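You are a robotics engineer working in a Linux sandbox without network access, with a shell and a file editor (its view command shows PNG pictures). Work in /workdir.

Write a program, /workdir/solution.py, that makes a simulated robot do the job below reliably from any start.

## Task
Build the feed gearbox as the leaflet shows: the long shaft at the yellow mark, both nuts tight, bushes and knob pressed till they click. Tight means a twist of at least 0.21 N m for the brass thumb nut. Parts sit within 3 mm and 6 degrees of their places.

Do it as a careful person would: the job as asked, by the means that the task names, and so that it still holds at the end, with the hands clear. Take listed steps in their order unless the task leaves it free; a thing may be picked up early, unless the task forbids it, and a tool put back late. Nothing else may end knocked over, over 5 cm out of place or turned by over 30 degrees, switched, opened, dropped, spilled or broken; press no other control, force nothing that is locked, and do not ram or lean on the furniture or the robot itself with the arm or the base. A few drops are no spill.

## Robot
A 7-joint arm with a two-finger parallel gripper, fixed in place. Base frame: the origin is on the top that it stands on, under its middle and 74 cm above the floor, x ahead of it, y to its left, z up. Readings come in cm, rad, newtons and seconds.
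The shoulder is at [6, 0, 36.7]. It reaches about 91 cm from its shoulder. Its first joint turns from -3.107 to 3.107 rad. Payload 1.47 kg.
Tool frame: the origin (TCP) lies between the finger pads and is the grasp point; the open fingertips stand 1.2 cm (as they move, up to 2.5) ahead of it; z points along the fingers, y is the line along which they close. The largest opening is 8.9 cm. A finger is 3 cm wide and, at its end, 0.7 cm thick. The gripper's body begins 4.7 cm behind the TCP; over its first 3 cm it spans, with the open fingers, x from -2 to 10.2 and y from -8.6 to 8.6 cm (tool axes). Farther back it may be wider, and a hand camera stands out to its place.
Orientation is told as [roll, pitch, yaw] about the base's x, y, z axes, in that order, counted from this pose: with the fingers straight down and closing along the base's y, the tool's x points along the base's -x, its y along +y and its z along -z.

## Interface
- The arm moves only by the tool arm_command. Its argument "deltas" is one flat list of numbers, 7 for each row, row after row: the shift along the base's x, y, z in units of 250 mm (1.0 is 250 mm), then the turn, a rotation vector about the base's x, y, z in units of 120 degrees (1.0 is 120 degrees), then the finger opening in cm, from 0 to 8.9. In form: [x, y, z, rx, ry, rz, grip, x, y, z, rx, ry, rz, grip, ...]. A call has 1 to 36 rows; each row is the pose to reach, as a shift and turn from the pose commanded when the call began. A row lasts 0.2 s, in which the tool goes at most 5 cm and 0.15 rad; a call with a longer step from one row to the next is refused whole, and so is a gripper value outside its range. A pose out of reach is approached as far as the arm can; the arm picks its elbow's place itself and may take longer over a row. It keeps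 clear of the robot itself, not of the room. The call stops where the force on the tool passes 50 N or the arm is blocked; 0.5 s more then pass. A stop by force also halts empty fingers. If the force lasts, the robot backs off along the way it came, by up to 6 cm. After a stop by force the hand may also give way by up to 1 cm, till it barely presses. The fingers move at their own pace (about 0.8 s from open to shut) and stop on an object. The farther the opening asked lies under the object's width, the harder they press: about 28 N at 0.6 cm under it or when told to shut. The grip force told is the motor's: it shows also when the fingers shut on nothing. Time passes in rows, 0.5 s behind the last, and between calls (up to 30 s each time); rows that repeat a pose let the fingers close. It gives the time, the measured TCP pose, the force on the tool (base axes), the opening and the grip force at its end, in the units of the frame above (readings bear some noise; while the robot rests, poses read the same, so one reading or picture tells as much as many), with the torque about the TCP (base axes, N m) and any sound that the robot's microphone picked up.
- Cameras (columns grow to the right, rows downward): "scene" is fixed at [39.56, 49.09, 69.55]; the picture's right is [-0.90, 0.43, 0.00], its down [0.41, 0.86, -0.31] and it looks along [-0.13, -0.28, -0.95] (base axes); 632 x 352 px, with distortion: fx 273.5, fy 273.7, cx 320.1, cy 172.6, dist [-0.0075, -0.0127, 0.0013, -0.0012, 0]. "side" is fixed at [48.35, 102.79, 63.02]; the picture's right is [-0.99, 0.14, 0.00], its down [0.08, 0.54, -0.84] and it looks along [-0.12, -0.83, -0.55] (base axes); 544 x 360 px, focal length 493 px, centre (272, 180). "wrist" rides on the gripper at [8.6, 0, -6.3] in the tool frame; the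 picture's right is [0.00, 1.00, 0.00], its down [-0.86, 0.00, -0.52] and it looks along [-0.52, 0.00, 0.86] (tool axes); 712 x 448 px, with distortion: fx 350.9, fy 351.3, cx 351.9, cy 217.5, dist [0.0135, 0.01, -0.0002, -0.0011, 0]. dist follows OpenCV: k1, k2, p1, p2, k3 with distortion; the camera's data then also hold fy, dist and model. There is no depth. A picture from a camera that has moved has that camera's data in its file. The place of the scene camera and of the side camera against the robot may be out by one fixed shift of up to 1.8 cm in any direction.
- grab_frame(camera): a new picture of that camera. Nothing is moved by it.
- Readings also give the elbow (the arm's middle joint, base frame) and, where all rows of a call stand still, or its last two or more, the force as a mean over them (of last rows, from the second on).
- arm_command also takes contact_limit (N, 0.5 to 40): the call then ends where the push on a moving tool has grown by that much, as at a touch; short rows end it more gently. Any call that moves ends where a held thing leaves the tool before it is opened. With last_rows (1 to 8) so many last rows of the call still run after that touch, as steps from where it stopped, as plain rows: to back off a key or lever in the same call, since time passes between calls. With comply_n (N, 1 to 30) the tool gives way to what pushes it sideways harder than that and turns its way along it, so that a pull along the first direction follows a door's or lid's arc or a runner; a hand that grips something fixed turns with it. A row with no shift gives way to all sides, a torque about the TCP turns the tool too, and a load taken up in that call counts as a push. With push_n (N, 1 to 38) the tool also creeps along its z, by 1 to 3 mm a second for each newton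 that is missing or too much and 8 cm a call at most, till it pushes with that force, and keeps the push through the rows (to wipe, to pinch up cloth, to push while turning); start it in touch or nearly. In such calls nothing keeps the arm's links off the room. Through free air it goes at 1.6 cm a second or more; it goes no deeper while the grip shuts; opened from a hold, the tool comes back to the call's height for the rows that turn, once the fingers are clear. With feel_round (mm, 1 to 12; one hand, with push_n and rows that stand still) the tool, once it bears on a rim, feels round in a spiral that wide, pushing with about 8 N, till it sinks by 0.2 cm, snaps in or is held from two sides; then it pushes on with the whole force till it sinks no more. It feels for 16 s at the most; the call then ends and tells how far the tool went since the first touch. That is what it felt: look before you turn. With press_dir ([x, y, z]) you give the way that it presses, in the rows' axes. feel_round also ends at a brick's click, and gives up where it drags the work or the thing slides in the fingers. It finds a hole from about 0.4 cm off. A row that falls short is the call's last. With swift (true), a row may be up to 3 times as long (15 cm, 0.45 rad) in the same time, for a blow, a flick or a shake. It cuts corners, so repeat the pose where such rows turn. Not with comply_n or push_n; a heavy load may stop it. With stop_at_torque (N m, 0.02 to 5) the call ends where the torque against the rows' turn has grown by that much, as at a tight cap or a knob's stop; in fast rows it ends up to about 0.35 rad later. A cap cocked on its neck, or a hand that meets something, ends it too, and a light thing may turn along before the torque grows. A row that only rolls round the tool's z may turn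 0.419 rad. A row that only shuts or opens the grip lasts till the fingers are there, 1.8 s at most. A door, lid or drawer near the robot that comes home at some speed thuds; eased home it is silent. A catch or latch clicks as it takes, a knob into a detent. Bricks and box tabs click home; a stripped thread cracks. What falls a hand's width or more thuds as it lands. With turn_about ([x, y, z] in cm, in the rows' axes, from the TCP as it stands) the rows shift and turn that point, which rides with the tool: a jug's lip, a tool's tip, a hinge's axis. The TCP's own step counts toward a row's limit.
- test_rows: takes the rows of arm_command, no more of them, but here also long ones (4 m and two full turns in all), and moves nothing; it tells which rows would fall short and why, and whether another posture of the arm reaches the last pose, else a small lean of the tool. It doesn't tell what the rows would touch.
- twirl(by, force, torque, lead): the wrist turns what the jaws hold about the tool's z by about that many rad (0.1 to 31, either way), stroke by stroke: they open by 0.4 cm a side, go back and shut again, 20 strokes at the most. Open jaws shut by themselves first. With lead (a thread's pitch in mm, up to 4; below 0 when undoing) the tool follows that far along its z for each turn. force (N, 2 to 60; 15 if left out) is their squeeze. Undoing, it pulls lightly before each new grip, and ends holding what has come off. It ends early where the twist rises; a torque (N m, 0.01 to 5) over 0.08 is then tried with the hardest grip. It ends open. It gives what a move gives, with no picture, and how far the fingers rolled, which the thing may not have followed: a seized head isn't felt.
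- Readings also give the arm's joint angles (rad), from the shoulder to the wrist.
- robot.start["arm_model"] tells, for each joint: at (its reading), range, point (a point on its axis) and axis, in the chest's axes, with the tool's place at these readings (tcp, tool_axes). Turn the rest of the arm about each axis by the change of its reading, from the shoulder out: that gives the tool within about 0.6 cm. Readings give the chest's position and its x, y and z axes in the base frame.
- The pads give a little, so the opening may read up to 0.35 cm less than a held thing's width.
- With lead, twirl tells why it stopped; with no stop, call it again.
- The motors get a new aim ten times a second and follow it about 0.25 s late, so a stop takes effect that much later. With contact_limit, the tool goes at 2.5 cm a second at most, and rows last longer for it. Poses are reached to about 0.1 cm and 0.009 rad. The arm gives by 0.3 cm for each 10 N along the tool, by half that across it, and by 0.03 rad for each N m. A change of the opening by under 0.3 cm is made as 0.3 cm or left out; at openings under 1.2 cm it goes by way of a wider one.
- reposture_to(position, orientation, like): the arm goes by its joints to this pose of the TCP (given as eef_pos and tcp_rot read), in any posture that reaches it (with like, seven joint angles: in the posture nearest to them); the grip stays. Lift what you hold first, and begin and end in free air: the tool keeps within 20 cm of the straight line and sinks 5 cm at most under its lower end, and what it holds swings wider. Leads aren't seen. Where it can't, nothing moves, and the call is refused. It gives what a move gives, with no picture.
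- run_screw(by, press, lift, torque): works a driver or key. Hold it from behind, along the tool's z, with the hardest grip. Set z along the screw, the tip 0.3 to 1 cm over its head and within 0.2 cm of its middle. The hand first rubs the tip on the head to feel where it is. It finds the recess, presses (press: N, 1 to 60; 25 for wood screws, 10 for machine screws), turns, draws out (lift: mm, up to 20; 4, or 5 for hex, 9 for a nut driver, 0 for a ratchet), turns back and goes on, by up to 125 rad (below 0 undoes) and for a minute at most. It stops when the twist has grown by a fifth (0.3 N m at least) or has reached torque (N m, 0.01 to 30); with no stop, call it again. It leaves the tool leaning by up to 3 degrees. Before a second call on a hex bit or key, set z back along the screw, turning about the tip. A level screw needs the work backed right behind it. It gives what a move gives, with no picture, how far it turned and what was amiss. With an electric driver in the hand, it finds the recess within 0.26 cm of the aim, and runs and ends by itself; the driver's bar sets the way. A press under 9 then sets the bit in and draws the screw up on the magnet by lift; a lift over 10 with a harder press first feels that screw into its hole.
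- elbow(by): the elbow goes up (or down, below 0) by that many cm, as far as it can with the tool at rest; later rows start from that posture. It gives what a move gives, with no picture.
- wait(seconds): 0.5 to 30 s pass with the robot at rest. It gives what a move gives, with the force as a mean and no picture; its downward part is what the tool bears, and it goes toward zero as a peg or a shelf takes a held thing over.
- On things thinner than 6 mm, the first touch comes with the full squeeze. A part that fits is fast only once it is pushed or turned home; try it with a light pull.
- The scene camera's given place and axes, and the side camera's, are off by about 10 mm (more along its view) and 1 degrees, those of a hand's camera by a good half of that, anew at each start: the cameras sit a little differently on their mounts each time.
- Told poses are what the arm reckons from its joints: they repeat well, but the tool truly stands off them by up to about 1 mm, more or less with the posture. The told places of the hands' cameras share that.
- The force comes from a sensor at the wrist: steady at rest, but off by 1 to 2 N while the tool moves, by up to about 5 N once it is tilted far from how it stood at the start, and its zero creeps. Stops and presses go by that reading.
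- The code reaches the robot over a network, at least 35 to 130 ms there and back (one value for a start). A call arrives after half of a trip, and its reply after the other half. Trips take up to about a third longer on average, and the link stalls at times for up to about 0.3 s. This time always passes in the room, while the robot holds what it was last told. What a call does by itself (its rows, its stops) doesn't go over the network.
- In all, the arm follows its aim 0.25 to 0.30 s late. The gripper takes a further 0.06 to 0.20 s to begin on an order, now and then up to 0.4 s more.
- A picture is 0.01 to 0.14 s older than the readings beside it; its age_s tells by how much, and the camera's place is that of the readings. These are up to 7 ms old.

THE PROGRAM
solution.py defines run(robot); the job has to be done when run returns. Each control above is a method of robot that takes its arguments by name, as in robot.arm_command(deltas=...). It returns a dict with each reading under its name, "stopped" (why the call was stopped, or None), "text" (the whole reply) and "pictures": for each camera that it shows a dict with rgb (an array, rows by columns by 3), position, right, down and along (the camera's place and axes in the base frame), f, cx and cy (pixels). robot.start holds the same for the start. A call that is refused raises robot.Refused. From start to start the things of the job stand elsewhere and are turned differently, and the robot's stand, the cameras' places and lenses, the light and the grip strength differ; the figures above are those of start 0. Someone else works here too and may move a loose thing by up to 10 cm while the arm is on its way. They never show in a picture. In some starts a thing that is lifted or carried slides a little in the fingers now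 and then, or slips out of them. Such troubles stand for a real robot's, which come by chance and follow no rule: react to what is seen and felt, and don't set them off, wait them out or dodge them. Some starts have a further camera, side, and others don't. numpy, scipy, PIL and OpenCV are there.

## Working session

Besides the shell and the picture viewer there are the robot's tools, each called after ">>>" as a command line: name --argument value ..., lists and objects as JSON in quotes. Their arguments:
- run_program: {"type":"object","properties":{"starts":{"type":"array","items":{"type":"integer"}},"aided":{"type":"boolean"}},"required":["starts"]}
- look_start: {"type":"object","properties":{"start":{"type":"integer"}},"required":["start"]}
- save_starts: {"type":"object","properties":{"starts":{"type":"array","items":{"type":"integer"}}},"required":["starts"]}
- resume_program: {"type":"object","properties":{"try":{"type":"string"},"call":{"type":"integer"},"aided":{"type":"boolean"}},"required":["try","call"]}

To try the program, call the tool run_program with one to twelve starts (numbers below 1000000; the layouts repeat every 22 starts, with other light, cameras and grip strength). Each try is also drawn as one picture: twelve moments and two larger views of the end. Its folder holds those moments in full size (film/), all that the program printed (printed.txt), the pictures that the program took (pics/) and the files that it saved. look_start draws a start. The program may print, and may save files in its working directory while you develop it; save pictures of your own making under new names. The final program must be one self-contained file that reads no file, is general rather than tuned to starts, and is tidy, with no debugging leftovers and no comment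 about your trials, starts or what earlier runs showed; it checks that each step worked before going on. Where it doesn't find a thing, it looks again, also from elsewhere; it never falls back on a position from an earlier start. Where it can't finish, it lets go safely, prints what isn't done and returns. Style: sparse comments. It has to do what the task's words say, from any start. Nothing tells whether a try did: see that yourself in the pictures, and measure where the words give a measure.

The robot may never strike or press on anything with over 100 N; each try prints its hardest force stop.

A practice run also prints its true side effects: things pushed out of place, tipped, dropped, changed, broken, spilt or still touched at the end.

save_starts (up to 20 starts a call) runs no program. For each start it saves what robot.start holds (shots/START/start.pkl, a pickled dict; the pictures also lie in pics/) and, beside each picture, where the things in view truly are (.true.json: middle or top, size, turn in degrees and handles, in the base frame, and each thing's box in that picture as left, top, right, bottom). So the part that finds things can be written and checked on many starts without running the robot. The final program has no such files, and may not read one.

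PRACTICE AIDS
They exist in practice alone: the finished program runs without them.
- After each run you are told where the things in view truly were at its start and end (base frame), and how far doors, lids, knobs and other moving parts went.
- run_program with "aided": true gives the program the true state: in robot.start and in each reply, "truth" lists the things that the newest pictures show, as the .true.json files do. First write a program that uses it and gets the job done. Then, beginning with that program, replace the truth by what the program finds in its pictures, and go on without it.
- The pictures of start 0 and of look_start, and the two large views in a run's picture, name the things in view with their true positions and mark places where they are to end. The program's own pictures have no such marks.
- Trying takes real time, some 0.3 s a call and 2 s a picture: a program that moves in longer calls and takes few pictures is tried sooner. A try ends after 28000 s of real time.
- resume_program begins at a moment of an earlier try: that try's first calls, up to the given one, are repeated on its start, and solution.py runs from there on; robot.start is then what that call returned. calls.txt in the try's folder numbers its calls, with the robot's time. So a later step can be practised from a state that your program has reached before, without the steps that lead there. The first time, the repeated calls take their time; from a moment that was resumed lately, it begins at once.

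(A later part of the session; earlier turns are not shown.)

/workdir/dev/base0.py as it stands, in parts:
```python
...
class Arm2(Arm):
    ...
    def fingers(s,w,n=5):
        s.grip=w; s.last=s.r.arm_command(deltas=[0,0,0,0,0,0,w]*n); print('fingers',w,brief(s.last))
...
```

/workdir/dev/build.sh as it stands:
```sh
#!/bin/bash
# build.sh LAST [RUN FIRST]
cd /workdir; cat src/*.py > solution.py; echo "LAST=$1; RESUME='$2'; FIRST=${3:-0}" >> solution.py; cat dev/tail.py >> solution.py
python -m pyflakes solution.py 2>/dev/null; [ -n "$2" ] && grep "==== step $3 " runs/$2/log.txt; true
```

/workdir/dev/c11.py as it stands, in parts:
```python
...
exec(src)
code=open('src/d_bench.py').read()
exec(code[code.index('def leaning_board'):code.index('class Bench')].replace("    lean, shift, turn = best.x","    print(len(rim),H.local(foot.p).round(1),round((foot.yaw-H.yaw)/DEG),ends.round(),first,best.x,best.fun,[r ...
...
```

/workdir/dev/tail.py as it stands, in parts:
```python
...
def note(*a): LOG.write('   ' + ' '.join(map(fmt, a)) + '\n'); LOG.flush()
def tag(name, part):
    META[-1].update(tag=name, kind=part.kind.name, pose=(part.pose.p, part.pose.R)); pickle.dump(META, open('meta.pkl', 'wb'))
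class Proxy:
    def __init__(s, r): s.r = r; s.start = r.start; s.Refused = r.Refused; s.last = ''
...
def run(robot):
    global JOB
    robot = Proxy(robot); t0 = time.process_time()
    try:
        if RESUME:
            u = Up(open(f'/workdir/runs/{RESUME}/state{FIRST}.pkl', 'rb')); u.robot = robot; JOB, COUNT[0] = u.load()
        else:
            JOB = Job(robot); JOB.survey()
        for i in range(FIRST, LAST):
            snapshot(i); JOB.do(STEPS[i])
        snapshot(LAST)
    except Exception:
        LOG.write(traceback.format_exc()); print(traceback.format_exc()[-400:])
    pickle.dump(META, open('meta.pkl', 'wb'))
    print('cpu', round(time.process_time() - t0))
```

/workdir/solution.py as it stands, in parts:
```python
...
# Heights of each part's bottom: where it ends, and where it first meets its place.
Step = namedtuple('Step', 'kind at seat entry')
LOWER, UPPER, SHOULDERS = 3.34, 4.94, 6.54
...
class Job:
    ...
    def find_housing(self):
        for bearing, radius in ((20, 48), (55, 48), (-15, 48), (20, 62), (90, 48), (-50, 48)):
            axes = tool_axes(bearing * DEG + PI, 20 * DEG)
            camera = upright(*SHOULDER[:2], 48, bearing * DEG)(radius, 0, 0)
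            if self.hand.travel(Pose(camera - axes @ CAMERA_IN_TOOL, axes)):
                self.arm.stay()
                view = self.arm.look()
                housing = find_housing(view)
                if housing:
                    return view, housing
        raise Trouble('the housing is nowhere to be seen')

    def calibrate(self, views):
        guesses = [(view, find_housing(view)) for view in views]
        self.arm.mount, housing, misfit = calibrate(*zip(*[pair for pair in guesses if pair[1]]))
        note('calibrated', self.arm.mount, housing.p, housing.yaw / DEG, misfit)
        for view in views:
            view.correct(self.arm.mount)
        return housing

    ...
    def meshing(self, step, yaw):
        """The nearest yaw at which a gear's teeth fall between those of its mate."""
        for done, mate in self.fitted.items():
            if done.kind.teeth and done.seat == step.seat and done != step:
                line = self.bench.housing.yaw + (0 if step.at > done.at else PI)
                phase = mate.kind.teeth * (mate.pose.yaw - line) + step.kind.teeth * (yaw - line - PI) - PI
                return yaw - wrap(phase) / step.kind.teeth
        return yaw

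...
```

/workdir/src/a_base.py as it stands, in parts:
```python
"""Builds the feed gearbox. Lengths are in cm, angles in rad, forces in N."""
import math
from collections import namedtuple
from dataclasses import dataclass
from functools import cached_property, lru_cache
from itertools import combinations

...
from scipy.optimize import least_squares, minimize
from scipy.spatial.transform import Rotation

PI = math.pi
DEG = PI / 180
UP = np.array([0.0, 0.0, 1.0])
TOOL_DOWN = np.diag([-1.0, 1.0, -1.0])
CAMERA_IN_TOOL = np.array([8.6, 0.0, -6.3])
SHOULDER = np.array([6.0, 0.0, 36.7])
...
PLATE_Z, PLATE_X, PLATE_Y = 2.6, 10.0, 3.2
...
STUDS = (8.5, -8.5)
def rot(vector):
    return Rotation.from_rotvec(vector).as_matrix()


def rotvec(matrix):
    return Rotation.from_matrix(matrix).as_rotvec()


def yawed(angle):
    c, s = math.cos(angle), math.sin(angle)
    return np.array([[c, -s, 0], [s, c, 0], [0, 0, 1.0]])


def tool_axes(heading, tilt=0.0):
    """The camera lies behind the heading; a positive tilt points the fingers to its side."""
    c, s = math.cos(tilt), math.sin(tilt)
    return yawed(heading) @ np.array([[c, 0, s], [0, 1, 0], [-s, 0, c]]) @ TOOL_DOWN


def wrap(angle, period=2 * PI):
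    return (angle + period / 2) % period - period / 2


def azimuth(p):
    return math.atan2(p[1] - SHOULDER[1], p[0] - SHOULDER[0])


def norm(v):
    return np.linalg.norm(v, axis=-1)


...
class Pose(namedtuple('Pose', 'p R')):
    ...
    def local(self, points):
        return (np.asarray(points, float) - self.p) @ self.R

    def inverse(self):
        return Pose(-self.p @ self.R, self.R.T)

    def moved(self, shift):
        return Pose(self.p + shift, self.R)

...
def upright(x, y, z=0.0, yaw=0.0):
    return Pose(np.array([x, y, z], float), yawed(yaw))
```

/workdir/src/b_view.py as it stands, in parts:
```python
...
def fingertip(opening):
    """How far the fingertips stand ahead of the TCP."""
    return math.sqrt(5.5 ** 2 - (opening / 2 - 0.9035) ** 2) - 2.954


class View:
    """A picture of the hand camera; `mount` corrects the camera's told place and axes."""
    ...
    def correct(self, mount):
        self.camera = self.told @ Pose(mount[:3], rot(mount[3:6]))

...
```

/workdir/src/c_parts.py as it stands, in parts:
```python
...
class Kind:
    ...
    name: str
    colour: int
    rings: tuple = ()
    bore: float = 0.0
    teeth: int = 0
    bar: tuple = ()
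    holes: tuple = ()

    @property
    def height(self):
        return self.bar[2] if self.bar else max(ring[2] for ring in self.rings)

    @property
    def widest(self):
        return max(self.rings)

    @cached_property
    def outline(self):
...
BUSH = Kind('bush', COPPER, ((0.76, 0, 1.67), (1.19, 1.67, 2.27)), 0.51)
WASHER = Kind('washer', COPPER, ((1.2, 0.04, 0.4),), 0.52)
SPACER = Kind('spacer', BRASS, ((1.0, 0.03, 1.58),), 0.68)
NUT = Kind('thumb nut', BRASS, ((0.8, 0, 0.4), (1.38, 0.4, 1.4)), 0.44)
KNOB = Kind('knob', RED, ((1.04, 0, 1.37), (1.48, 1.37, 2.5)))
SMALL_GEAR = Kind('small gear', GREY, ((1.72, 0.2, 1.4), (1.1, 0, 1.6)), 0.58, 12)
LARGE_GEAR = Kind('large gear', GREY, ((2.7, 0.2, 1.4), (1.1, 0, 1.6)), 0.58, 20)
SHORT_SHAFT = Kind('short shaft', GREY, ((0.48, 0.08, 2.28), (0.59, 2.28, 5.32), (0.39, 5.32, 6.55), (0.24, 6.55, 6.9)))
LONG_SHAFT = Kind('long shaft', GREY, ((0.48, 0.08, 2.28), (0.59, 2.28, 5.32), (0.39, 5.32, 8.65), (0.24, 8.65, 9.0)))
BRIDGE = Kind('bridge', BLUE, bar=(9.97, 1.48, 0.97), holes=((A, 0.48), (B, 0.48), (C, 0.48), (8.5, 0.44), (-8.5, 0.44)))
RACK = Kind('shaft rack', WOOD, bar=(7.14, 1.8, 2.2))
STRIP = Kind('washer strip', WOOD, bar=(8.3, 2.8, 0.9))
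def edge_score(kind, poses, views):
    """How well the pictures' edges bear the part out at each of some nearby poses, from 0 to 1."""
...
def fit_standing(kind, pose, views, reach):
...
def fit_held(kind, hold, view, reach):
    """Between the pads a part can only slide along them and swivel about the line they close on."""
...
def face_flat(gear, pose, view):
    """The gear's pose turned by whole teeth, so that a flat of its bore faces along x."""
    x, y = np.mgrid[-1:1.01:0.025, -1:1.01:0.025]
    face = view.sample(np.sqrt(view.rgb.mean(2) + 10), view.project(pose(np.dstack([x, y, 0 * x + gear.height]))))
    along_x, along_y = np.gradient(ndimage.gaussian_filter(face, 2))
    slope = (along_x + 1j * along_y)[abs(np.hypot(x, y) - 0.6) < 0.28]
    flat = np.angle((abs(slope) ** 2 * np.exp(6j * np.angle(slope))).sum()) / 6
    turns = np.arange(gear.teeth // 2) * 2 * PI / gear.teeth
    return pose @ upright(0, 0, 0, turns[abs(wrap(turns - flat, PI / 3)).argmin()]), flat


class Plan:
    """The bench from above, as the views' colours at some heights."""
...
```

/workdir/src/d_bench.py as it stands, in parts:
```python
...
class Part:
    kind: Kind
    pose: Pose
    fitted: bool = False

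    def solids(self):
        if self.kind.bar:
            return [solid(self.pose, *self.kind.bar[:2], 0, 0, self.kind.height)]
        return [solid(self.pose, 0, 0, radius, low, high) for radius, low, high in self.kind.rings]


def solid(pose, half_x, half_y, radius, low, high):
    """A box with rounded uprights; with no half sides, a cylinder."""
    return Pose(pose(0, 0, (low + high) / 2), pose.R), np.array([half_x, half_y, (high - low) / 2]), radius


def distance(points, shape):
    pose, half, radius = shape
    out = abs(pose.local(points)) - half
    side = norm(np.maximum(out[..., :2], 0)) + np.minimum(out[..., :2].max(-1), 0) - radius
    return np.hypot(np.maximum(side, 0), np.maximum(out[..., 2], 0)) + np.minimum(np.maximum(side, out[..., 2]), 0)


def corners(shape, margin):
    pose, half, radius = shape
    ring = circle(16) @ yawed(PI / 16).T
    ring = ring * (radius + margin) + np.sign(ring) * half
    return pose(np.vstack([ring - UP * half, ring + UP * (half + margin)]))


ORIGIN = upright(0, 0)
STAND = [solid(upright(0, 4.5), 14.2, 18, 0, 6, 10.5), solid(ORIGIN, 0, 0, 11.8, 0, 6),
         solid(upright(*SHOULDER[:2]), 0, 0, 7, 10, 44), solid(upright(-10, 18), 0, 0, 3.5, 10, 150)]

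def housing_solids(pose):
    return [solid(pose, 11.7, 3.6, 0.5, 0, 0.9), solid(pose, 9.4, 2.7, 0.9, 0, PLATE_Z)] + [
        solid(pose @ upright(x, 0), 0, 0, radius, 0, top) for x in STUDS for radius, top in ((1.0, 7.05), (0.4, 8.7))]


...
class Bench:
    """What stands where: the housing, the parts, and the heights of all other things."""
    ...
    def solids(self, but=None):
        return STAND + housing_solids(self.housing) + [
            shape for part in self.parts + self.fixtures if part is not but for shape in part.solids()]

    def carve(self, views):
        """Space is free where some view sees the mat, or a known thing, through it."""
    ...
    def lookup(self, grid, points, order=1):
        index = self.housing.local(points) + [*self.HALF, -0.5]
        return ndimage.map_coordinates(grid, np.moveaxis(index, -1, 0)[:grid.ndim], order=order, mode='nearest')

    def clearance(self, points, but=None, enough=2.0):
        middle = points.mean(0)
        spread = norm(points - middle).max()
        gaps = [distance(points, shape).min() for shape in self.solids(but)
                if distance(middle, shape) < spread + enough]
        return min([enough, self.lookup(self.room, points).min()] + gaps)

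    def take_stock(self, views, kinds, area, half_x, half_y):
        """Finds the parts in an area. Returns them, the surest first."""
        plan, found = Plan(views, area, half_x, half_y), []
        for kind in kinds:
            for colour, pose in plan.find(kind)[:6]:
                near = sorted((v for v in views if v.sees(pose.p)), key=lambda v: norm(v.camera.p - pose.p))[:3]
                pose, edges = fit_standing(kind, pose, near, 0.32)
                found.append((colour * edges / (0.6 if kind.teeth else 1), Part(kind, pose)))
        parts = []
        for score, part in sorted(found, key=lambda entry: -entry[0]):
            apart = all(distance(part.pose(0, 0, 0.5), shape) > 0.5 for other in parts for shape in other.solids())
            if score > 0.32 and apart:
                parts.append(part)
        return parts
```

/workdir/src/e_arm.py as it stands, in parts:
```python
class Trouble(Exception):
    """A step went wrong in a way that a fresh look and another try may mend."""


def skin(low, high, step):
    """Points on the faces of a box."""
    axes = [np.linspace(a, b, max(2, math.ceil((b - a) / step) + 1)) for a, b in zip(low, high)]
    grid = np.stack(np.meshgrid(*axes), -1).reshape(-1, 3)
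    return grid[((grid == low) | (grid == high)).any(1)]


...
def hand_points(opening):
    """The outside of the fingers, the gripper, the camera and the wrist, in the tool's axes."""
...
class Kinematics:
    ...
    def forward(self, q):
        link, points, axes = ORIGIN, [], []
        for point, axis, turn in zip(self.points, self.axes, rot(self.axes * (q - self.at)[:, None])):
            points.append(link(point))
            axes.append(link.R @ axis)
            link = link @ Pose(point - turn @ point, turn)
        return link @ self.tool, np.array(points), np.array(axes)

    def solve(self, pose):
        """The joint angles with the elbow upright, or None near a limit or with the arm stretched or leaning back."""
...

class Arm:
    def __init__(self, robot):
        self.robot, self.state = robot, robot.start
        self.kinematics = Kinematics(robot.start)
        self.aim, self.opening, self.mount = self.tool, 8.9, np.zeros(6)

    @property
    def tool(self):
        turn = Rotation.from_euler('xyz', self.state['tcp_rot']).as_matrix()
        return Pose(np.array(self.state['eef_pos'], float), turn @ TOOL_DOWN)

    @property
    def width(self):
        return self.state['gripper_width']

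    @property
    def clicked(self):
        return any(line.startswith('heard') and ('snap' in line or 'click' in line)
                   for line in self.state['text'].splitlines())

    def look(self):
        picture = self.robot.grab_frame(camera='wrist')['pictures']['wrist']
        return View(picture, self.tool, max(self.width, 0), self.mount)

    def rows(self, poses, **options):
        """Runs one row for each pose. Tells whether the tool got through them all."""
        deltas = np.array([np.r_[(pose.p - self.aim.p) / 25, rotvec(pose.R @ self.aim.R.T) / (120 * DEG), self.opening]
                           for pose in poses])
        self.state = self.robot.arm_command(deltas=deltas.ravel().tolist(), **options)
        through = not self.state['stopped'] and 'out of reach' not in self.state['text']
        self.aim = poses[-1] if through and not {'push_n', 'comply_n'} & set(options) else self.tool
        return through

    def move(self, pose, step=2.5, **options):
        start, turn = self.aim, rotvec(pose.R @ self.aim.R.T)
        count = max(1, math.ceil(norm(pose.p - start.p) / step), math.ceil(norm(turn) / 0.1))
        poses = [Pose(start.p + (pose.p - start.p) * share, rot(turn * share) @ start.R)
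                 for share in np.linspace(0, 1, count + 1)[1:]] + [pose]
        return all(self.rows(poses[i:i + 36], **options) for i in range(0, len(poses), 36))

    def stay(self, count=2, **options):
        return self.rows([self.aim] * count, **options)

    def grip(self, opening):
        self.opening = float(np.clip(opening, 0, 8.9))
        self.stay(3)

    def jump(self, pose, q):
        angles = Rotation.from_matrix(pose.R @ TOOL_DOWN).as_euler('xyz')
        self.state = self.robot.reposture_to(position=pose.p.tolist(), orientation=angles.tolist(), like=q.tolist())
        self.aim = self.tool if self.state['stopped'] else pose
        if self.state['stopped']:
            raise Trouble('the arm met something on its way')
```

```bash
cd /workdir; mkdir -p old; cp -r src old/src1; python - <<'E'
s=open('src/a_base.py').read()
s=s.replace("import math\n","import heapq\nimport math\n").replace("from scipy.spatial.transform","from scipy.spatial.distance import cdist\nfrom scipy.spatial.transform")
s=s.replace('''    @property
    def yaw(self):''','''    def at_height(self, z):
        return Pose(np.r_[self.p[:2], z], self.R)

    @property
    def lean(self):
        return math.acos(min(1, abs(self.R[2, 2])))

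    @property
    def yaw(self):''')
s=s.replace("PI = math.pi","\nclass Trouble(Exception):\n    \"\"\"A step went wrong in a way that a fresh look and another try may mend.\"\"\"\n\n\nPI = math.pi")
open('src/a_base.py','w').write(s)

s=open('src/c_parts.py').read()
s=s.replace(".argmin()]), flat",".argmin()])")
open('src/c_parts.py','w').write(s)

s=open('src/d_bench.py').read()
s=s.replace('''def distance(points, shape):
    pose, half, radius = shape
    out = abs(pose.local(points)) - half
    side = norm(np.maximum(out[..., :2], 0)) + np.minimum(out[..., :2].max(-1), 0) - radius
    return np.hypot(np.maximum(side, 0), np.maximum(out[..., 2], 0)) + np.minimum(np.maximum(side, out[..., 2]), 0)
''','''def outside(local, half, radius):
    out = abs(local) - half
    side = norm(np.maximum(out[..., :2], 0)) + np.minimum(out[..., :2].max(-1), 0) - radius
    return np.hypot(np.maximum(side, 0), np.maximum(out[..., 2], 0)) + np.minimum(np.maximum(side, out[..., 2]), 0)


def distance(points, shape):
    return outside(shape[0].local(points), *shape[1:])
''')
old=s[s.index("    def clearance(self"):s.index("    def take_stock")]
s=s.replace(old,'''    def gauge(self, but=None, enough=2.0):
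        """A function that tells how far some points stay from everything but one part."""
        middles, axes, halves, radii = map(np.array, zip(*[(*pose, *size) for pose, *size in self.solids(but)]))

        def clearance(points):
            i, j = np.nonzero(cdist(points, middles) < norm(halves) + radii + enough)
            gaps = outside(np.einsum('nk,nkl->nl', points[i] - middles[j], axes[j]), halves[j], radii[j])
            return min(gaps.min(initial=enough), self.lookup(self.room, points).min())

        return clearance

''')
s=s.replace("    fitted: bool = False\n","    fitted: bool = False\n    home: Pose = None\n    failed: tuple = ()\n")
old=s[s.index("        parts = []\n"):]
s=s.replace(old,'''        parts = []
        for score, part in sorted(found, key=lambda entry: -entry[0]):
            taken = housing_solids(self.housing) + [shape for other in parts for shape in other.solids()]
            if score > 0.32 and all(distance(part.pose(0, 0, 0.5), shape) > 0.5 for shape in taken):
                parts.append(part)
        return parts


''')
open('src/d_bench.py','w').write(s)

s=open('src/e_arm.py').read()
s=s[s.index("def skin("):s.index("class Arm:")]+'''class Arm:
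    def __init__(self, robot):
        self.robot, self.state = robot, robot.start
        self.kinematics = Kinematics(robot.start)
        self.aim, self.opening, self.mount, self.clicked = self.tool, 8.9, np.zeros(6), False

    @property
    def tool(self):
        turn = Rotation.from_euler('xyz', self.state['tcp_rot']).as_matrix()
        return Pose(np.array(self.state['eef_pos'], float), turn @ TOOL_DOWN)

    @property
    def width(self):
        return max(self.state['gripper_width'], 0)

    def call(self, control, aim=None, **arguments):
        """Runs a control. Tells whether it ran to its end."""
        self.state = getattr(self.robot, control)(**arguments)
        self.clicked |= any(line.startswith('heard') and ('snap' in line or 'click' in line)
                            for line in self.state['text'].splitlines())
        through = not self.state['stopped'] and 'out of reach' not in self.state['text']
        self.aim = aim if aim and through else self.tool
        return through

    def rows(self, poses, **options):
        deltas = [np.r_[(pose.p - self.aim.p) / 25, rotvec(pose.R @ self.aim.R.T) / (120 * DEG), self.opening]
                  for pose in poses]
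        aim = None if 'push_n' in options else poses[-1]
        return self.call('arm_command', aim, deltas=np.ravel(deltas).tolist(), **options)

    def move(self, pose, step=2.5, **options):
        start, turn = self.aim, rotvec(pose.R @ self.aim.R.T)
        count = max(1, math.ceil(norm(pose.p - start.p) / step), math.ceil(norm(turn) / 0.1))
        poses = [Pose(start.p + (pose.p - start.p) * share, rot(turn * share) @ start.R)
                 for share in np.linspace(0, 1, count + 1)[1:]] + [pose]
        return all(self.rows(poses[i:i + 36], **options) for i in range(0, len(poses), 36))

    def stay(self, count=2, **options):
        return self.rows([self.aim] * count, **options)

    def grip(self, opening):
        self.opening = float(np.clip(opening, 0, 8.9))
        self.stay(3)

    def jump(self, pose, q):
        angles = Rotation.from_matrix(pose.R @ TOOL_DOWN).as_euler('xyz')
        if not self.call('reposture_to', pose, position=pose.p.tolist(), orientation=angles.tolist(), like=q.tolist()):
            raise Trouble('the arm was stopped on its way')

    def look(self):
        for _ in range(4):
            before = self.tool
            self.stay()
            if norm(self.tool(CAMERA_IN_TOOL) - before(CAMERA_IN_TOOL)) < 0.15:
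                break
        return View(self.robot.grab_frame(camera='wrist')['pictures']['wrist'], self.tool, self.width, self.mount)


'''
open('src/e_arm.py','w').write(s)
E
cat > src/f_hand.py <<'E'
# For each kind: its width between the pads, and how far above its bottom the fingertips reach.
GRIPS = {BUSH: (2.4, 1.6), WASHER: (2.4, -0.15), SPACER: (2.0, 0.35), NUT: (2.8, 0.42), KNOB: (3.0, 1.2),
         SMALL_GEAR: (3.37, 0.4), LARGE_GEAR: (5.4, 0.4), SHORT_SHAFT: (1.1, 3.2), LONG_SHAFT: (1.1, 3.2),
         BRIDGE: (3.0, 0.25)}
SHAFTS = (SHORT_SHAFT, LONG_SHAFT)
TILTS = np.array([0, 8, -8, 16, -16, 24, -24, 32, -32, 40]) * DEG
HOVER, RELEASE = 12.5, 0.7
Grasp = namedtuple('Grasp', 'tool near hover opening')


def cheapest(options):
    """Each option yields its costs one by one while it is checked, and returns a result if it passes."""
    queue = [(0.0, i, option) for i, option in enumerate(options)]
    while queue:
        cost, i, option = heapq.heappop(queue)
        try:
            heapq.heappush(queue, (cost + next(option), i, option))
        except StopIteration as end:
            if end.value:
                return cost, end.value
    return math.inf, None


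def headings(part):
    """The headings at which the pads meet flats, two teeth, or just the round side."""
    kind, yaw = part.kind, part.pose.yaw
    if kind.teeth:
        return yaw + (np.arange(kind.teeth) + 0.5) * 2 * PI / kind.teeth
    if kind in SHAFTS:
        return yaw + (np.arange(6) + 0.5) * PI / 3
    return yaw + np.arange(2) * PI if kind.bar else np.arange(36) * PI / 18


def grasp_pose(part, heading, tilt, offset):
    width, reach = GRIPS[part.kind]
    axes = tool_axes(heading, tilt)
    tool = Pose(part.pose(0, 0, reach) - axes @ [offset, 0, fingertip(width)], axes)
    lowest = min(tool(x, 0, fingertip(width - 0.3))[2] for x in (-1.5, 1.5))
    return tool.moved(UP * max(0, (-0.1 if part.kind is WASHER else 0.2) - lowest))


def wrist_turn(tool):
    return abs(wrap(azimuth(tool.p) - tool.yaw - PI))


class Hand:
    """Plans and makes the arm's moves about the bench."""

    def __init__(self, arm, bench):
        self.arm, self.bench = arm, bench
        self.held, self.hold = None, None

    def posture(self, tool):
        q = self.arm.kinematics.solve(tool)
        if q is not None:
            joints = self.arm.kinematics.forward(q)[1]
            if self.bench.lookup(self.bench.room, joints[4:5]).min() > 6 and distance(joints[2:4], POLE).min() > 6:
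                return q
        return None

    def can_follow(self, *tools):
        """Whether the arm gets along these poses in straight lines without swinging its elbow."""
        halfway = [Pose((a.p + b.p) / 2, a.R) for a, b in zip(tools, tools[1:])]
        return all(q is not None and abs(q[4]) < 0.8 for q in map(self.posture, [*tools, *halfway]))

    def clear_between(self, q0, q1):
        gauge, points = self.bench.gauge(self.held), hand_points(round(self.arm.width, 1))[::3]
        if self.held:
            points = np.vstack([points] + [corners(shape, 0) for shape in Part(self.held.kind, self.hold).solids()])
        return all(gauge(self.arm.kinematics.forward(q0 + (q1 - q0) * share)[0](points))
                   > min(1.5, 0.3 + 8 * min(share, 1 - share))
                   for share in np.linspace(0, 1, 6 + int(8 * abs(q1 - q0).max()))[1:-1])

    def try_travel(self, tool):
        """Goes by the joints, over higher ground where need be. Tells whether it found a way."""
        arm = self.arm
        for rise, fall in ((0, 0), (6, 0), (0, 6), (8, 8), (18, 0), (0, 18), (18, 18), (28, 28)):
            stops = [arm.aim.moved(rise * UP)] * (rise > 0) + [tool.moved(fall * UP)] * (fall > 0) + [tool]
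            postures = [np.array(arm.state['joint angles'])] + [self.posture(stop) for stop in stops]
            if all(q is not None for q in postures) and all(map(self.clear_between, postures, postures[1:])):
                try:
                    for stop, q in zip(stops, postures[1:]):
                        arm.jump(stop, q)
                    return True
                except arm.robot.Refused:
                    continue
        return False

    def travel(self, tool):
        if not self.try_travel(tool):
            raise Trouble('there is no clear way for the arm')

    def look_at(self, target, away, heading=None, steepest=88):
        """A view of the target, from as nearly above as the arm can manage."""
        usual = azimuth(target) + PI if heading is None else heading
        gauge, points = self.bench.gauge(), hand_points(round(self.arm.width, 1))
        options = [(pitch, turn, far) for pitch in range(steepest, 40, -12) for far in (away, away + 6)
                   for turn in (0, 30, -30, 60, -60, 90, -90, 130, -130)]
        for pitch, turn, far in sorted(options, key=lambda o: -o[0] + 0.15 * abs(o[1]) + 2.5 * o[2]):
            axes = tool_axes(usual + turn * DEG, (pitch - 59) * DEG)
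            tool = Pose(target - axes @ (CAMERA_IN_TOOL + far * np.array([-0.52, 0, 0.86])), axes)
            if gauge(tool(points)) > 1.5 and self.posture(tool) is not None and self.try_travel(tool):
                return self.arm.look()
        raise Trouble('there is no place to look from')

    def placing(self, part, hold, targets):
        """The cheapest of the targets, each a cost and a pose of the part."""
        gauge, width = self.bench.gauge(part), GRIPS[part.kind][0]

        def option(cost, target):
            tool = target @ hold.inverse()
            yield cost + 0.3 * wrist_turn(tool)
            gap = min(gauge(tool(hand_points(opening))) for opening in (width, width + RELEASE))
            if gap > 0.12:
                yield 4 * max(0, 0.6 - gap)
                if self.can_follow(tool, tool.moved(UP * (HOVER - target.p[2]))):
                    return target

        return cheapest(option(*target) for target in targets)

    def plan_grasp(self, part, later):
        """The cheapest grasp; `later` gives the cost of what follows from a way of holding the part."""
        kind, (width, reach), gauge, costs = part.kind, GRIPS[part.kind], self.bench.gauge(part), {}
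        low, height = kind.height - reach + 1.2, max(HOVER - part.pose.p[2], kind.height - reach + 2)

        def option(heading, tilt, offset):
            along = offset - np.clip(tilt / (30 * DEG), -0.8, 0.8)
            yield 4 * abs(tilt) + abs(offset) * (0.5 if kind.bar else 2)
            tool = grasp_pose(part, heading, tilt, along)
            if (abs(along) > 0.9 and not kind.bar) or tool(11.5, 0, -6)[2] < 0.8 or norm(tool(0, 0, -24.7) - SHOULDER) > 71:
                return None
            yield 0.2 * wrist_turn(tool) + 3 * sum(norm(rotvec(tool.R @ other.R.T)) < 0.3 for other in part.failed)
            gap, extra = max((min(gauge(tool(hand_points(width + extra))), 0.7) + 0.5 * extra, extra) for extra in (1.1, 0.6))
            gap = min(gap - 0.5 * extra, gauge(tool(hand_points(width))))
            if gap < 0.1:
                return None
            yield 5 * max(0, 0.7 - gap) + 2 * (1.1 - extra)
            if self.posture(tool) is None:
                return None
            hold = tool.inverse() @ (part.pose if kind.teeth or kind.bar or kind in SHAFTS else upright(*part.pose.p, heading))
            key = tuple(np.r_[hold.p, hold.R[0]].round(2))
            if key not in costs:
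                costs[key] = later(hold)
            yield costs[key]
            back = tool.R[:, 2] / tool.R[2, 2]
            for first, second in [(UP, UP), (UP, back)] + [(back, back)] * bool(part.pose.p[2] < 0.3):
                near = tool.moved(first * low)
                path = [near.moved(second * (height - low) * share) for share in (0, 0.5, 1)]
                clear = all(gauge(pose(hand_points(width + extra))) > 0.15 for pose in path)
                if clear and self.can_follow(tool, near, path[-1]):
                    return Grasp(tool, near, path[-1], width + extra)

        offsets = (0, 1.5, -1.5, 3, -3, 4.5, -4.5) if kind.bar else (0, 0.4, -0.4, 0.8, -0.8)
        grasp = cheapest(option(*choice) for choice in product(headings(part), TILTS, offsets))[1]
        if not grasp:
            raise Trouble(f'the {kind.name} cannot be grasped where it is')
        return grasp

    def pick(self, part, later):
        arm, width = self.arm, GRIPS[part.kind][0]
        grasp = self.plan_grasp(part, later)
        note('grasp', part.kind.name, grasp.tool.p, grasp.tool.yaw / DEG, grasp.tool.lean / DEG, grasp.opening)
        tool, near, hover = (part.pose.inverse() @ pose for pose in grasp[:3])
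        part.failed += (grasp.tool,)
        self.travel(grasp.hover)
        arm.grip(grasp.opening)
        if not arm.move(grasp.near, contact_limit=6):
            raise Trouble(f'something is in the way of the {part.kind.name}')
        self.bench.locate(part, arm.look(), 0.32)
        tag('near', part)
        arm.move(part.pose @ near)
        for _ in range(2):
            arm.move(part.pose @ tool, 0.4, contact_limit=4)
            if norm(arm.aim.p - part.pose(tool.p)) < 0.25:
                break
        else:
            raise Trouble(f'the fingers met something beside the {part.kind.name}')
        arm.grip(width - 0.8)
        if not -0.35 < arm.width - width < 0.25:
            raise Trouble(f'the fingers missed the {part.kind.name}')
        self.held, self.hold = part, Pose(arm.tool.local(part.pose.p) * [1, 0, 1], tool.R.T)
        part.failed = part.failed[:-1]
        tag('gripped', Part(part.kind, arm.tool @ self.hold), arm.look())
        arm.move(part.pose @ near, 1.0)
        arm.move(part.pose @ hover)
        self.check_held()

    def check_held(self):
        if self.arm.width < GRIPS[self.held.kind][0] - 0.55:
            raise Trouble(f'the {self.held.kind.name} slipped out of the fingers')

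    def check_hold(self):
        """Looks whether the part has slid in the fingers."""
        view, kind = self.arm.look(), self.held.kind
        self.check_held()
        tag('held', Part(kind, view.tool @ self.hold))
        hold, score = fit_held(kind, self.hold, view, 0.3)
        note('hold', hold.p - self.hold.p, rotvec(hold.R @ self.hold.R.T)[1] / DEG, score, edge_score(kind, [view.tool @ self.hold], [view])[0])

    def put(self, pose, step=0.2, limit=6):
        """Takes the held part to a pose, or as far as it goes. Returns the height of its bottom."""
        self.arm.move(pose @ self.hold.inverse(), step, contact_limit=limit)
        self.check_held()
        return (self.arm.tool @ self.hold).p[2]

    def sink(self, pose, z):
        """Lowers the held part till it stays caught or rests at about z."""
        last, height = math.inf, self.put(pose.at_height(z - 0.3), limit=3)
        while z + 0.1 < height < last - 0.1:
            last, height = height, self.put(pose.at_height(z - 0.3))
        note('sink', z, height, self.bench.housing.local((self.arm.tool @ self.hold).p)[:2])
        return height

    def seat(self, pose, z, nudges):
        """Lowers the part to z. Where it catches, it is lifted and tried with the nudges for that height."""
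        level, attempt = math.inf, pose
        while (height := self.sink(attempt, z)) > z + 0.5:
            if height < level - 0.3:
                level, pose, ways = height, attempt, iter(nudges(height))
            nudge = next(ways, None)
            if not nudge:
                return None
            self.put(attempt.at_height(height + 0.2))
            attempt = nudge(pose)
            self.put(attempt.at_height(height + 0.2))
        return attempt

    def bring(self, targets, z):
        """Carries the held part to height z over the best target, if one can be reached."""
        target = self.placing(self.held, self.hold, targets)[1]
        if target:
            self.travel(target.at_height(HOVER) @ self.hold.inverse())
            self.put(target.at_height(z), 2, 8)
        return target

    def let_go(self):
        self.arm.grip(self.arm.width + RELEASE)
        self.held = None
        self.rise()

    def rise(self):
        arm = self.arm
        arm.move(arm.aim.moved(UP * 1.5), 0.75)
        tops = [arm.aim.moved(way * max(HOVER + 2.5 - arm.aim.p[2], 0)) for way in (UP, arm.aim.R[:, 2] / arm.aim.R[2, 2])]
        arm.move(next((top for top in tops if self.can_follow(arm.aim, top)), arm.aim))

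    def press(self, top, heading):
        """Presses on a point with the closed fingertips till something clicks."""
        arm = self.arm
        tool = Pose(top + UP * fingertip(0), tool_axes(heading))
        arm.grip(0)
        self.travel(tool.moved(UP * max(HOVER - top[2], 3)))
        arm.move(tool.moved(UP * 1.2), contact_limit=8)
        arm.move(tool.moved(UP * -0.3), 0.15, contact_limit=3)
        note('touch', arm.tool.p[2] - tool.p[2])
        for force in (15, 25, 32, 38):
            if not arm.clicked:
                arm.stay(5, push_n=force)
        note('pressed', arm.tool.p[2] - tool.p[2], arm.clicked)
        self.rise()


E
cat > src/g_job.py <<'E'
# Heights of each part's bottom: where it ends, and where it first meets its place.
Step = namedtuple('Step', 'kind at seat entry')
LOWER, UPPER, SHOULDERS = 3.3, 4.9, 6.5
TIPS = {A: 10.0, B: 7.9, C: 7.9}
STEPS = ([Step(BUSH, at, 1.05, PLATE_Z) for at in (A, B, C)]
         + [Step(kind, at, 1.02, LOWER) for kind, at in ((LONG_SHAFT, A), (SHORT_SHAFT, B), (SHORT_SHAFT, C))]
         + [Step(kind, at, LOWER, TIPS[at]) for kind, at in ((SMALL_GEAR, A), (LARGE_GEAR, B), (SPACER, C))]
         + [Step(kind, at, UPPER, TIPS[at]) for kind, at in ((SPACER, A), (SMALL_GEAR, B), (LARGE_GEAR, C))]
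         + [Step(WASHER, at, SHOULDERS, TIPS[at]) for at in (A, B, C)]
         + [Step(BRIDGE, B, 7.0, TIPS[A])] + [Step(NUT, at, 8.0, 8.7) for at in STUDS] + [Step(KNOB, A, 8.72, TIPS[A])])
LOOSE = (BUSH, SPACER, NUT, KNOB, SMALL_GEAR, LARGE_GEAR, BRIDGE)
SURVEY = ((-24, 10), (-6, 12), (12, 12), (30, 10), (30, -8), (10, -8), (-8, -8), (-28, -8))
SHIFTS = ((0.2, 0), (-0.2, 0), (0, 0.18), (0, -0.18), (0.4, 0), (-0.4, 0), (0.25, 0.18), (-0.25, -0.18),
          (0.25, -0.18), (-0.25, 0.18), (0.6, 0), (-0.6, 0), (0.8, 0), (-0.8, 0))
TWISTS = (3, -3, 6, -6, 9, -9, 14, -14, 20, -20, 27, -27)
NUT_TORQUE, NUT_PITCH_MM = 0.3, 1.25
PARKING_COST = 3.0


def turns_of(pose, count=24):
    return [pose @ upright(0, 0, 0, 2 * PI * i / count) for i in range(count)]


class Job:
    def __init__(self, robot):
        self.arm = Arm(robot)
        self.hand = Hand(self.arm, Bench(ORIGIN))
        self.fitted = {}

    @property
    def bench(self):
        return self.hand.bench

    def find_housing(self):
        for bearing, radius in ((20, 48), (55, 48), (-15, 48), (20, 62), (90, 48), (-50, 48)):
            axes = tool_axes(bearing * DEG + PI, 20 * DEG)
            camera = upright(*SHOULDER[:2], 48, bearing * DEG)(radius, 0, 0)
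            if self.hand.try_travel(Pose(camera - axes @ CAMERA_IN_TOOL, axes)):
                view = self.arm.look()
                housing = find_housing(view)
                if housing:
                    return view, housing
        raise Trouble('the housing is nowhere to be seen')

    def calibrate(self, views):
        guesses = [(view, find_housing(view)) for view in views]
        self.arm.mount, housing, misfit = calibrate(*zip(*[pair for pair in guesses if pair[1]]))
        note('calibrated', self.arm.mount, housing.p, housing.yaw / DEG, misfit)
        for view in views:
            view.correct(self.arm.mount)
        self.hand.bench = Bench(housing)
        return housing

    def survey(self):
        return [self.hand.look_at(self.bench.housing(x, y, 0), 42) for x, y in SURVEY]

    def set_up(self):
        first, housing = self.find_housing()
        self.hand.bench = Bench(housing)
        views = [first] + self.survey()
        housing = self.calibrate(views)
        close = [self.hand.look_at(housing(0, y, PLATE_Z), away, housing.yaw + turn * DEG, pitch) for y, away, turn, pitch
                 in ((5, 25, 180, 68), (-3, 25, 180, 68), (0, 22, 270, 59), (0, 22, 90, 64))]
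        housing = self.calibrate(views + close + close)
        bench = self.bench
        bench.fixtures = bench.take_stock(views, (RACK, STRIP))
        for fixture in bench.fixtures:
            if fixture.kind is RACK:
                bench.parts += [Part(kind, fixture.pose @ upright(x, 0, 0.6), home=fixture)
                                for x, kind in ((0, LONG_SHAFT), (-4.8, SHORT_SHAFT), (4.8, SHORT_SHAFT))]
            else:
                bench.parts += [Part(WASHER, fixture.pose @ upright(x, 0, 1.9), home=fixture) for x in (-5.5, 0, 5.5)]
        self.list_parts(views)

    def list_parts(self, views):
        bench = self.bench
        known, bench.parts = bench.parts, [part for part in bench.parts if part.pose.p[2] > 0.3]
        wanted = Counter(step.kind for step in STEPS) - Counter(part.kind for part in bench.parts)
        for part in bench.take_stock(views, [kind for kind in wanted if kind not in SHAFTS]):
            if wanted[part.kind] > 0:
                wanted[part.kind] -= 1
                part.failed = sum((old.failed for old in known if norm(old.pose.p - part.pose.p) < 1), ())
                bench.parts.append(part)
        bench.carve(views)
        note('found', [(p.kind.name, bench.housing.local(p.pose.p)[:2].round(1).tolist()) for p in bench.parts if not p.fitted], 'missing', [k.name for k in +wanted])

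    def inspect(self, part):
        view = self.hand.look_at(part.pose(0, 0, part.kind.height), 28 if part.kind.bar else 23)
        tag('inspect', part)
        self.bench.locate(part, view, 0.4)
        if part.kind.teeth:
            part.pose = face_flat(part.kind, part.pose, view)

    def shaft(self, step):
        return next(part for done, part in self.fitted.items() if done.kind in SHAFTS and done.at == step.at)

    def meshing(self, step, yaw):
        """The nearest yaw at which a gear's teeth fall between those of its mate."""
        for done, mate in self.fitted.items():
            if done.kind.teeth and done.seat == step.seat:
                line = self.bench.housing.yaw + (0 if step.at > done.at else PI)
                phase = mate.kind.teeth * (mate.pose.yaw - line) + step.kind.teeth * (yaw - line - PI) - PI
                return yaw - wrap(phase) / step.kind.teeth
        return yaw

    def targets(self, step, hold):
        """The poses in which a part that is held like this may be let go, with their costs."""
        place = self.bench.housing @ upright(step.at, 0, step.seat + {WASHER: 0.35, BUSH: 0.2, NUT: 0.3}.get(step.kind, 0))
        if hold.lean > (0.04 if step.kind is NUT else 17 * DEG) or (step.kind is NUT and abs(hold.p[0]) > 0.15):
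            return []
        if step.kind.teeth:
            turns = [(yaw, self.meshing(step, yaw)) for yaw in self.shaft(step).pose.yaw + np.arange(6) * PI / 3]
            return [(abs(meshed - yaw) * (20 if step.seat == UPPER else 1), upright(*place.p, meshed))
                    for yaw, meshed in turns]
        return [(0, pose) for pose in turns_of(place, 2 if step.kind.bar else 24)]

    def nudges(self, step, height):
        """Small changes of a part's pose that may free it where it has caught."""
        along = yawed(self.arm.aim.yaw)[:2, :2]
        if height > step.entry - 0.6:
            return [lambda pose, shift=shift: pose.moved(np.r_[along @ shift, 0]) for shift in SHIFTS]
        if step.kind.teeth:
            return [lambda pose, turn=turn: pose @ upright(0, 0, 0, turn * DEG) for turn in TWISTS]
        if step.kind.bar:
            pivot = self.bench.housing @ upright(A, 0)
            return [lambda pose, turn=turn: pivot @ upright(0, 0, 0, turn * DEG) @ pivot.inverse() @ pose
                    for turn in (0.8, -0.8, 1.6, -1.6)]
        return [lambda pose, shift=shift: pose.moved(np.r_[along @ shift / 2, 0]) for shift in SHIFTS[:4]]

    def park(self):
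        """Stands the held part on the most open stretch of the mat."""
        hand, bench, part = self.hand, self.bench, self.hand.held
        room = np.min([distance(bench.cells, shape) for shape in bench.solids(part)], 0)
        room = np.minimum(np.minimum(room, bench.top), bench.lookup(bench.room, bench.cells))
        far = norm(bench.cells[..., :2] - SHOULDER[:2])
        cost = -np.minimum(room, 7) + 0.02 * norm(bench.cells - bench.housing.p) + 0.3 * np.maximum(abs(far - 45) - 12, 0)
        spot = bench.cells.reshape(-1, 3)[cost.argmin()]
        target = hand.bring([(0, pose) for pose in turns_of(upright(*spot))], 1.0)
        if not target or hand.sink(target, 0) > 0.7:
            raise Trouble(f'there is no room to put the {part.kind.name} down')
        part.pose, part.home = target, None
        hand.let_go()

    def insert(self, step, target):
        """Lowers the held part onto its seat. Returns its pose there, or None if it stays caught."""
        hand, nudges = self.hand, partial(self.nudges, step)
        if step.kind.teeth:
            turn = wrap(self.shaft(step).pose.yaw - target.yaw, PI / 3)
            note('turn', turn / DEG)
            target = target @ upright(0, 0, 0, turn)
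            hand.put(target.at_height(step.entry + 0.5))
            target = hand.seat(target, step.seat + 1.62, nudges)
            if not target:
                return None
            target = target @ upright(0, 0, 0, self.meshing(step, target.yaw) - target.yaw)
            hand.put(target.at_height(step.seat + 1.32))
        return hand.seat(target, {WASHER: step.seat + 0.6, NUT: step.entry}.get(step.kind, step.seat), nudges)

    def tighten(self):
        arm, start = self.arm, self.arm.tool.p[2]
        self.hand.held = None
        for _ in range(4):
            arm.call('twirl', by=31, force=15, torque=NUT_TORQUE, lead=NUT_PITCH_MM)
            arm.opening = arm.width
            if arm.state['stopped']:
                break
        tight = 'torque asked' in (arm.state['stopped'] or '') and start - arm.tool.p[2] > 0.3
        self.hand.rise()
        if not tight:
            raise Trouble('the thumb nut did not come tight')

    def attempt(self, step):
        hand, housing = self.hand, self.bench.housing
        parts = [part for part in self.bench.parts if part.kind is step.kind and not part.fitted]
        if not parts:
            raise Trouble(f'no {step.kind.name} is to be seen')
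        part = min(parts, key=lambda part: norm(part.pose.p - housing.p) + 100 * len(part.failed))
        self.inspect(part)
        hand.pick(part, lambda hold: min(PARKING_COST + hold.lean, hand.placing(part, hold, self.targets(step, hold))[0]))
        target = hand.bring(self.targets(step, hand.hold), step.entry + 0.7)
        if not target:
            return self.park()
        hand.check_hold()
        self.arm.clicked = False
        pose = self.insert(step, target)
        if not pose:
            raise Trouble(f'the {step.kind.name} does not go into its place')
        part.pose = upright(*housing(step.at, 0, step.seat), pose.yaw)
        if step.kind is NUT:
            self.tighten()
        else:
            hand.let_go()
        if step.kind.teeth:
            self.shaft(step).pose = upright(*self.shaft(step).pose.p, pose.yaw)
        if step.kind in (BUSH, KNOB):
            hand.press(part.pose(0, 0, step.kind.height), min(housing.yaw + np.array([0, PI]), key=lambda heading: abs(wrap(azimuth(part.pose.p) - heading - PI))))
            if not self.arm.clicked:
                raise Trouble(f'the {step.kind.name} did not click')
        part.fitted, self.fitted[step] = True, part

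    def recover(self):
        hand = self.hand
        if hand.held and self.arm.width > GRIPS[hand.held.kind][0] - 0.55:
            hand.put((self.arm.aim @ hand.hold).at_height(HOVER), 1, 15)
            self.park()
        else:
            if hand.held:
                self.bench.parts.remove(hand.held)
                tag('lost', hand.held, self.arm.look())
            hand.let_go()
        self.list_parts(self.survey())

    def do(self, step):
        for _ in range(3):
            try:
                self.attempt(step)
            except Trouble as trouble:
                note('TROUBLE', trouble)
                self.recover()
            if step in self.fitted:
                return
        raise Trouble(f'the {step.kind.name} could not be fitted')


E
python - <<'E'
s=open('/workdir/src/a_base.py').read()
s=s.replace("from collections import namedtuple","from collections import Counter, namedtuple").replace("cached_property, lru_cache","cached_property, lru_cache, partial").replace("import combinations","import combinations, product")
open('/workdir/src/a_base.py','w').write(s)
s=open('/workdir/src/d_bench.py').read()
s=s.replace("    home: Pose = None\n","    home: 'Part' = None\n")
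s=s.replace('''STAND = [solid(upright(0, 4.5), 14.2, 18, 0, 6, 10.5), solid(ORIGIN, 0, 0, 11.8, 0, 6),
         solid(upright(*SHOULDER[:2]), 0, 0, 7, 10, 44), solid(upright(-10, 18), 0, 0, 3.5, 10, 150)]''','''POLE = solid(upright(-10, 18), 0, 0, 3.5, 10, 150)
STAND = [solid(upright(0, 4.5), 14.2, 18, 0, 6, 10.5), solid(ORIGIN, 0, 0, 11.8, 0, 6),
         solid(upright(*SHOULDER[:2]), 0, 0, 7, 10, 44), POLE]''')
s=s.replace('''    def take_stock(self, views, kinds, area, half_x, half_y):
        """Finds the parts in an area. Returns them, the surest first."""
        plan, found = Plan(views, area, half_x, half_y), []''','''    def locate(self, part, view, reach):
        """Corrects a part's pose from a close view. A shaft is found by its rack."""
        seen = part.home if part.kind.height > 5 else part
        pose, score = fit_standing(seen.kind, seen.pose, [view], reach)
        note('locate', seen.kind.name, pose.p - seen.pose.p, wrap(pose.yaw - seen.pose.yaw) / DEG, score)
        if score < (0.33 if seen.kind.teeth else 0.42):
            raise Trouble(f'the {part.kind.name} is not where it was')
        shift = pose @ seen.pose.inverse()
        for other in [seen] + [other for other in self.parts if other.home is seen and not other.fitted]:
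            other.pose = shift @ other.pose

    def take_stock(self, views, kinds):
        """Finds the parts that stand on the mat. Returns them, the surest first."""
        plan, found = Plan(views, self.housing @ upright(3, 0), 45, 30), []''')
s=s.replace("taken = housing_solids(self.housing) + [shape for other in parts for shape in other.solids()]","taken = housing_solids(self.housing) + [shape for other in self.fixtures + parts for shape in other.solids()]")
open('/workdir/src/d_bench.py','w').write(s)
s=open('/workdir/dev/tail.py').read()
s=s.replace("def tag(name, part):","def tag(name, part, view=None):").replace("JOB = Job(robot); JOB.survey()","JOB = Job(robot); JOB.set_up()")
s=s.replace("; pickle.dump(META, open('meta.pkl', 'wb'))\nclass","\nclass")
open('/workdir/dev/tail.py','w').write(s)
E
dev/build.sh 19
```

```text
(no output)
```

>>> run_program --starts '[1,2]'

```text
start 1: the program ran to its end; ended at 239 s after 157 calls; force stops 0; side effects: none; picture: runs/016_start1/film.png
truly, at the start (base frame, cm): long gear shaft middle [62.2, 33.2, 5.1], turned -135.0 degrees; shaft washer middle [32.5, 3.5, 2.1], turned -135.0 degrees; short gear shaft middle [65.6, 36.6, 4.0], turned -135.0 degrees; shaft washer middle [28.6, -0.3, 2.1], turned -135.0 degrees; short gear shaft middle [58.8, 29.9, 4.0], turned -135.0 degrees; shaft washer middle [24.7, -4.2, 2.1], turned -135.0 degrees; small gear middle [22.5, 27.8, 0.8], turned -138.0 degrees; large gear middle [18.6, 8.4, 0.8], turned -123.0 degrees; small gear middle [50.8, 41.0, 0.8], turned -38.0 degrees; large gear middle [28.7, 11.7, 0.8], turned -159.0 degrees; gear spacer middle [58.6, 50.0, 0.8], turned -163.0 degrees; gear spacer middle [15.0, -4.2, 0.8],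 turned 134.0 degrees; gear bridge middle [33.7, 34.4, 0.5], turned 78.0 degrees; flanged bush middle [78.3, 37.4, 1.2], turned 117.0 degrees; flanged bush middle [68.4, 33.2, 1.2], turned -159.0 degrees; flanged bush middle [54.1, 26.2, 1.2], turned 51.0 degrees
truly, at the end (base frame, cm): long gear shaft middle [62.2, 33.2, 5.1], turned -135.0 degrees; shaft washer middle [32.5, 3.5, 2.1], turned -135.0 degrees; short gear shaft middle [65.6, 36.6, 4.0], turned -135.0 degrees; shaft washer middle [28.6, -0.3, 2.1], turned -135.0 degrees; short gear shaft middle [58.8, 29.9, 4.0], turned -135.0 degrees; shaft washer middle [24.7, -4.2, 2.1], turned -135.0 degrees; small gear middle [22.5, 27.8, 0.8], turned -138.0 degrees; large gear middle [18.6, 8.4, 0.8], turned -123.0 degrees; small gear middle [50.8, 41.0, 0.8], turned -38.0 degrees; large gear middle [28.7, 11.7, 0.8], turned -159.0 degrees; gear spacer middle [58.6, 50.0, 0.8], turned -163.0 degrees; gear spacer middle [15.0, -4.2, 0.8], turned 134.0 degrees; gear bridge middle [33.7, 34.4, 0.5], turned 78.0 degrees; flanged bush middle [78.3, 37.4, 1.2], turned 117.0 degrees; flanged bush middle [68.4, 33.2, 1.2], turned -159.0 degrees; flanged bush middle [42.8, 25.1, 2.2], turned 67.0 degrees
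Traceback (most recent call last):
  File "solution.py", line 1323, in run
    snapshot(i); JOB.do(STEPS[i])
                 ~~~~~~^^^^^^^^^^
  File "solution.py", line 1271, in do
    raise Trouble(f'the {step.kind.name} could not be fitted')
<run_path>.Trouble: the bush could not be fitted

cpu 66

start 2: the program ran to its end; ended at 1179 s after 548 calls; force stops 0; side effects: none; picture: runs/016_start2/film.png
truly, at the start (base frame, cm): long gear shaft middle [62.2, 33.2, 5.1], turned -135.0 degrees; shaft washer middle [32.5, 3.5, 2.1], turned -135.0 degrees; short gear shaft middle [65.6, 36.6, 4.0], turned -135.0 degrees; shaft washer middle [28.6, -0.3, 2.1], turned -135.0 degrees; short gear shaft middle [58.8, 29.9, 4.0], turned -135.0 degrees; shaft washer middle [24.7, -4.2, 2.1], turned -135.0 degrees; small gear middle [20.3, 14.9, 0.8], turned 152.0 degrees; large gear middle [23.3, 5.3, 0.8], turned -60.0 degrees; small gear middle [51.1, 35.0, 0.8], turned 18.0 degrees; large gear middle [29.6, 10.9, 0.8], turned -117.0 degrees; gear spacer middle [31.4, 46.5, 0.8], turned -165.0 degrees; gear spacer middle [44.6, 18.9, 0.8], turned -124.0 degrees; gear bridge middle [32.3, 32.2, 0.5], turned -172.0 degrees; flanged bush middle [72.1, 36.1, 1.2], turned -139.0 degrees; flanged bush middle [49.9, 40.9, 1.2], turned -132.0 degrees; flanged bush middle [51.7, 16.0, 1.2], turned -127.0 degrees
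truly, at the end (base frame, cm): long gear shaft middle [42.8, 25.1, 5.5], turned -120.0 degrees; shaft washer middle [42.8, 25.1, 6.7], turned -105.0 degrees; short gear shaft middle [37.1, 19.5, 4.4], turned -121.0 degrees; shaft washer middle [39.9, 22.3, 6.7], turned -104.0 degrees; short gear shaft middle [39.9, 22.3, 4.4], turned -117.0 degrees; shaft washer middle [37.1, 19.5, 6.7], turned -87.0 degrees; small gear middle [39.9, 22.3, 5.7], turned 123.0 degrees; large gear middle [37.1, 19.5, 5.7], turned -65.0 degrees; small gear middle [42.8, 25.1, 4.1], turned 0.0 degrees; large gear middle [39.9, 22.3, 4.1], turned -117.0 degrees; gear spacer middle [42.8, 25.1, 5.7], turned 165.0 degrees; gear spacer middle [37.1, 19.4, 4.1], turned 131.0 degrees; gear bridge middle [39.9, 22.3, 7.5], turned -135.0 degrees; flanged bush middle [37.1, 19.5, 2.2], turned -139.0 degrees; flanged bush middle [39.9, 22.3, 2.2], turned -132.0 degrees; flanged bush middle [42.8, 25.1, 2.2], turned -112.0 degrees
cpu 70
```

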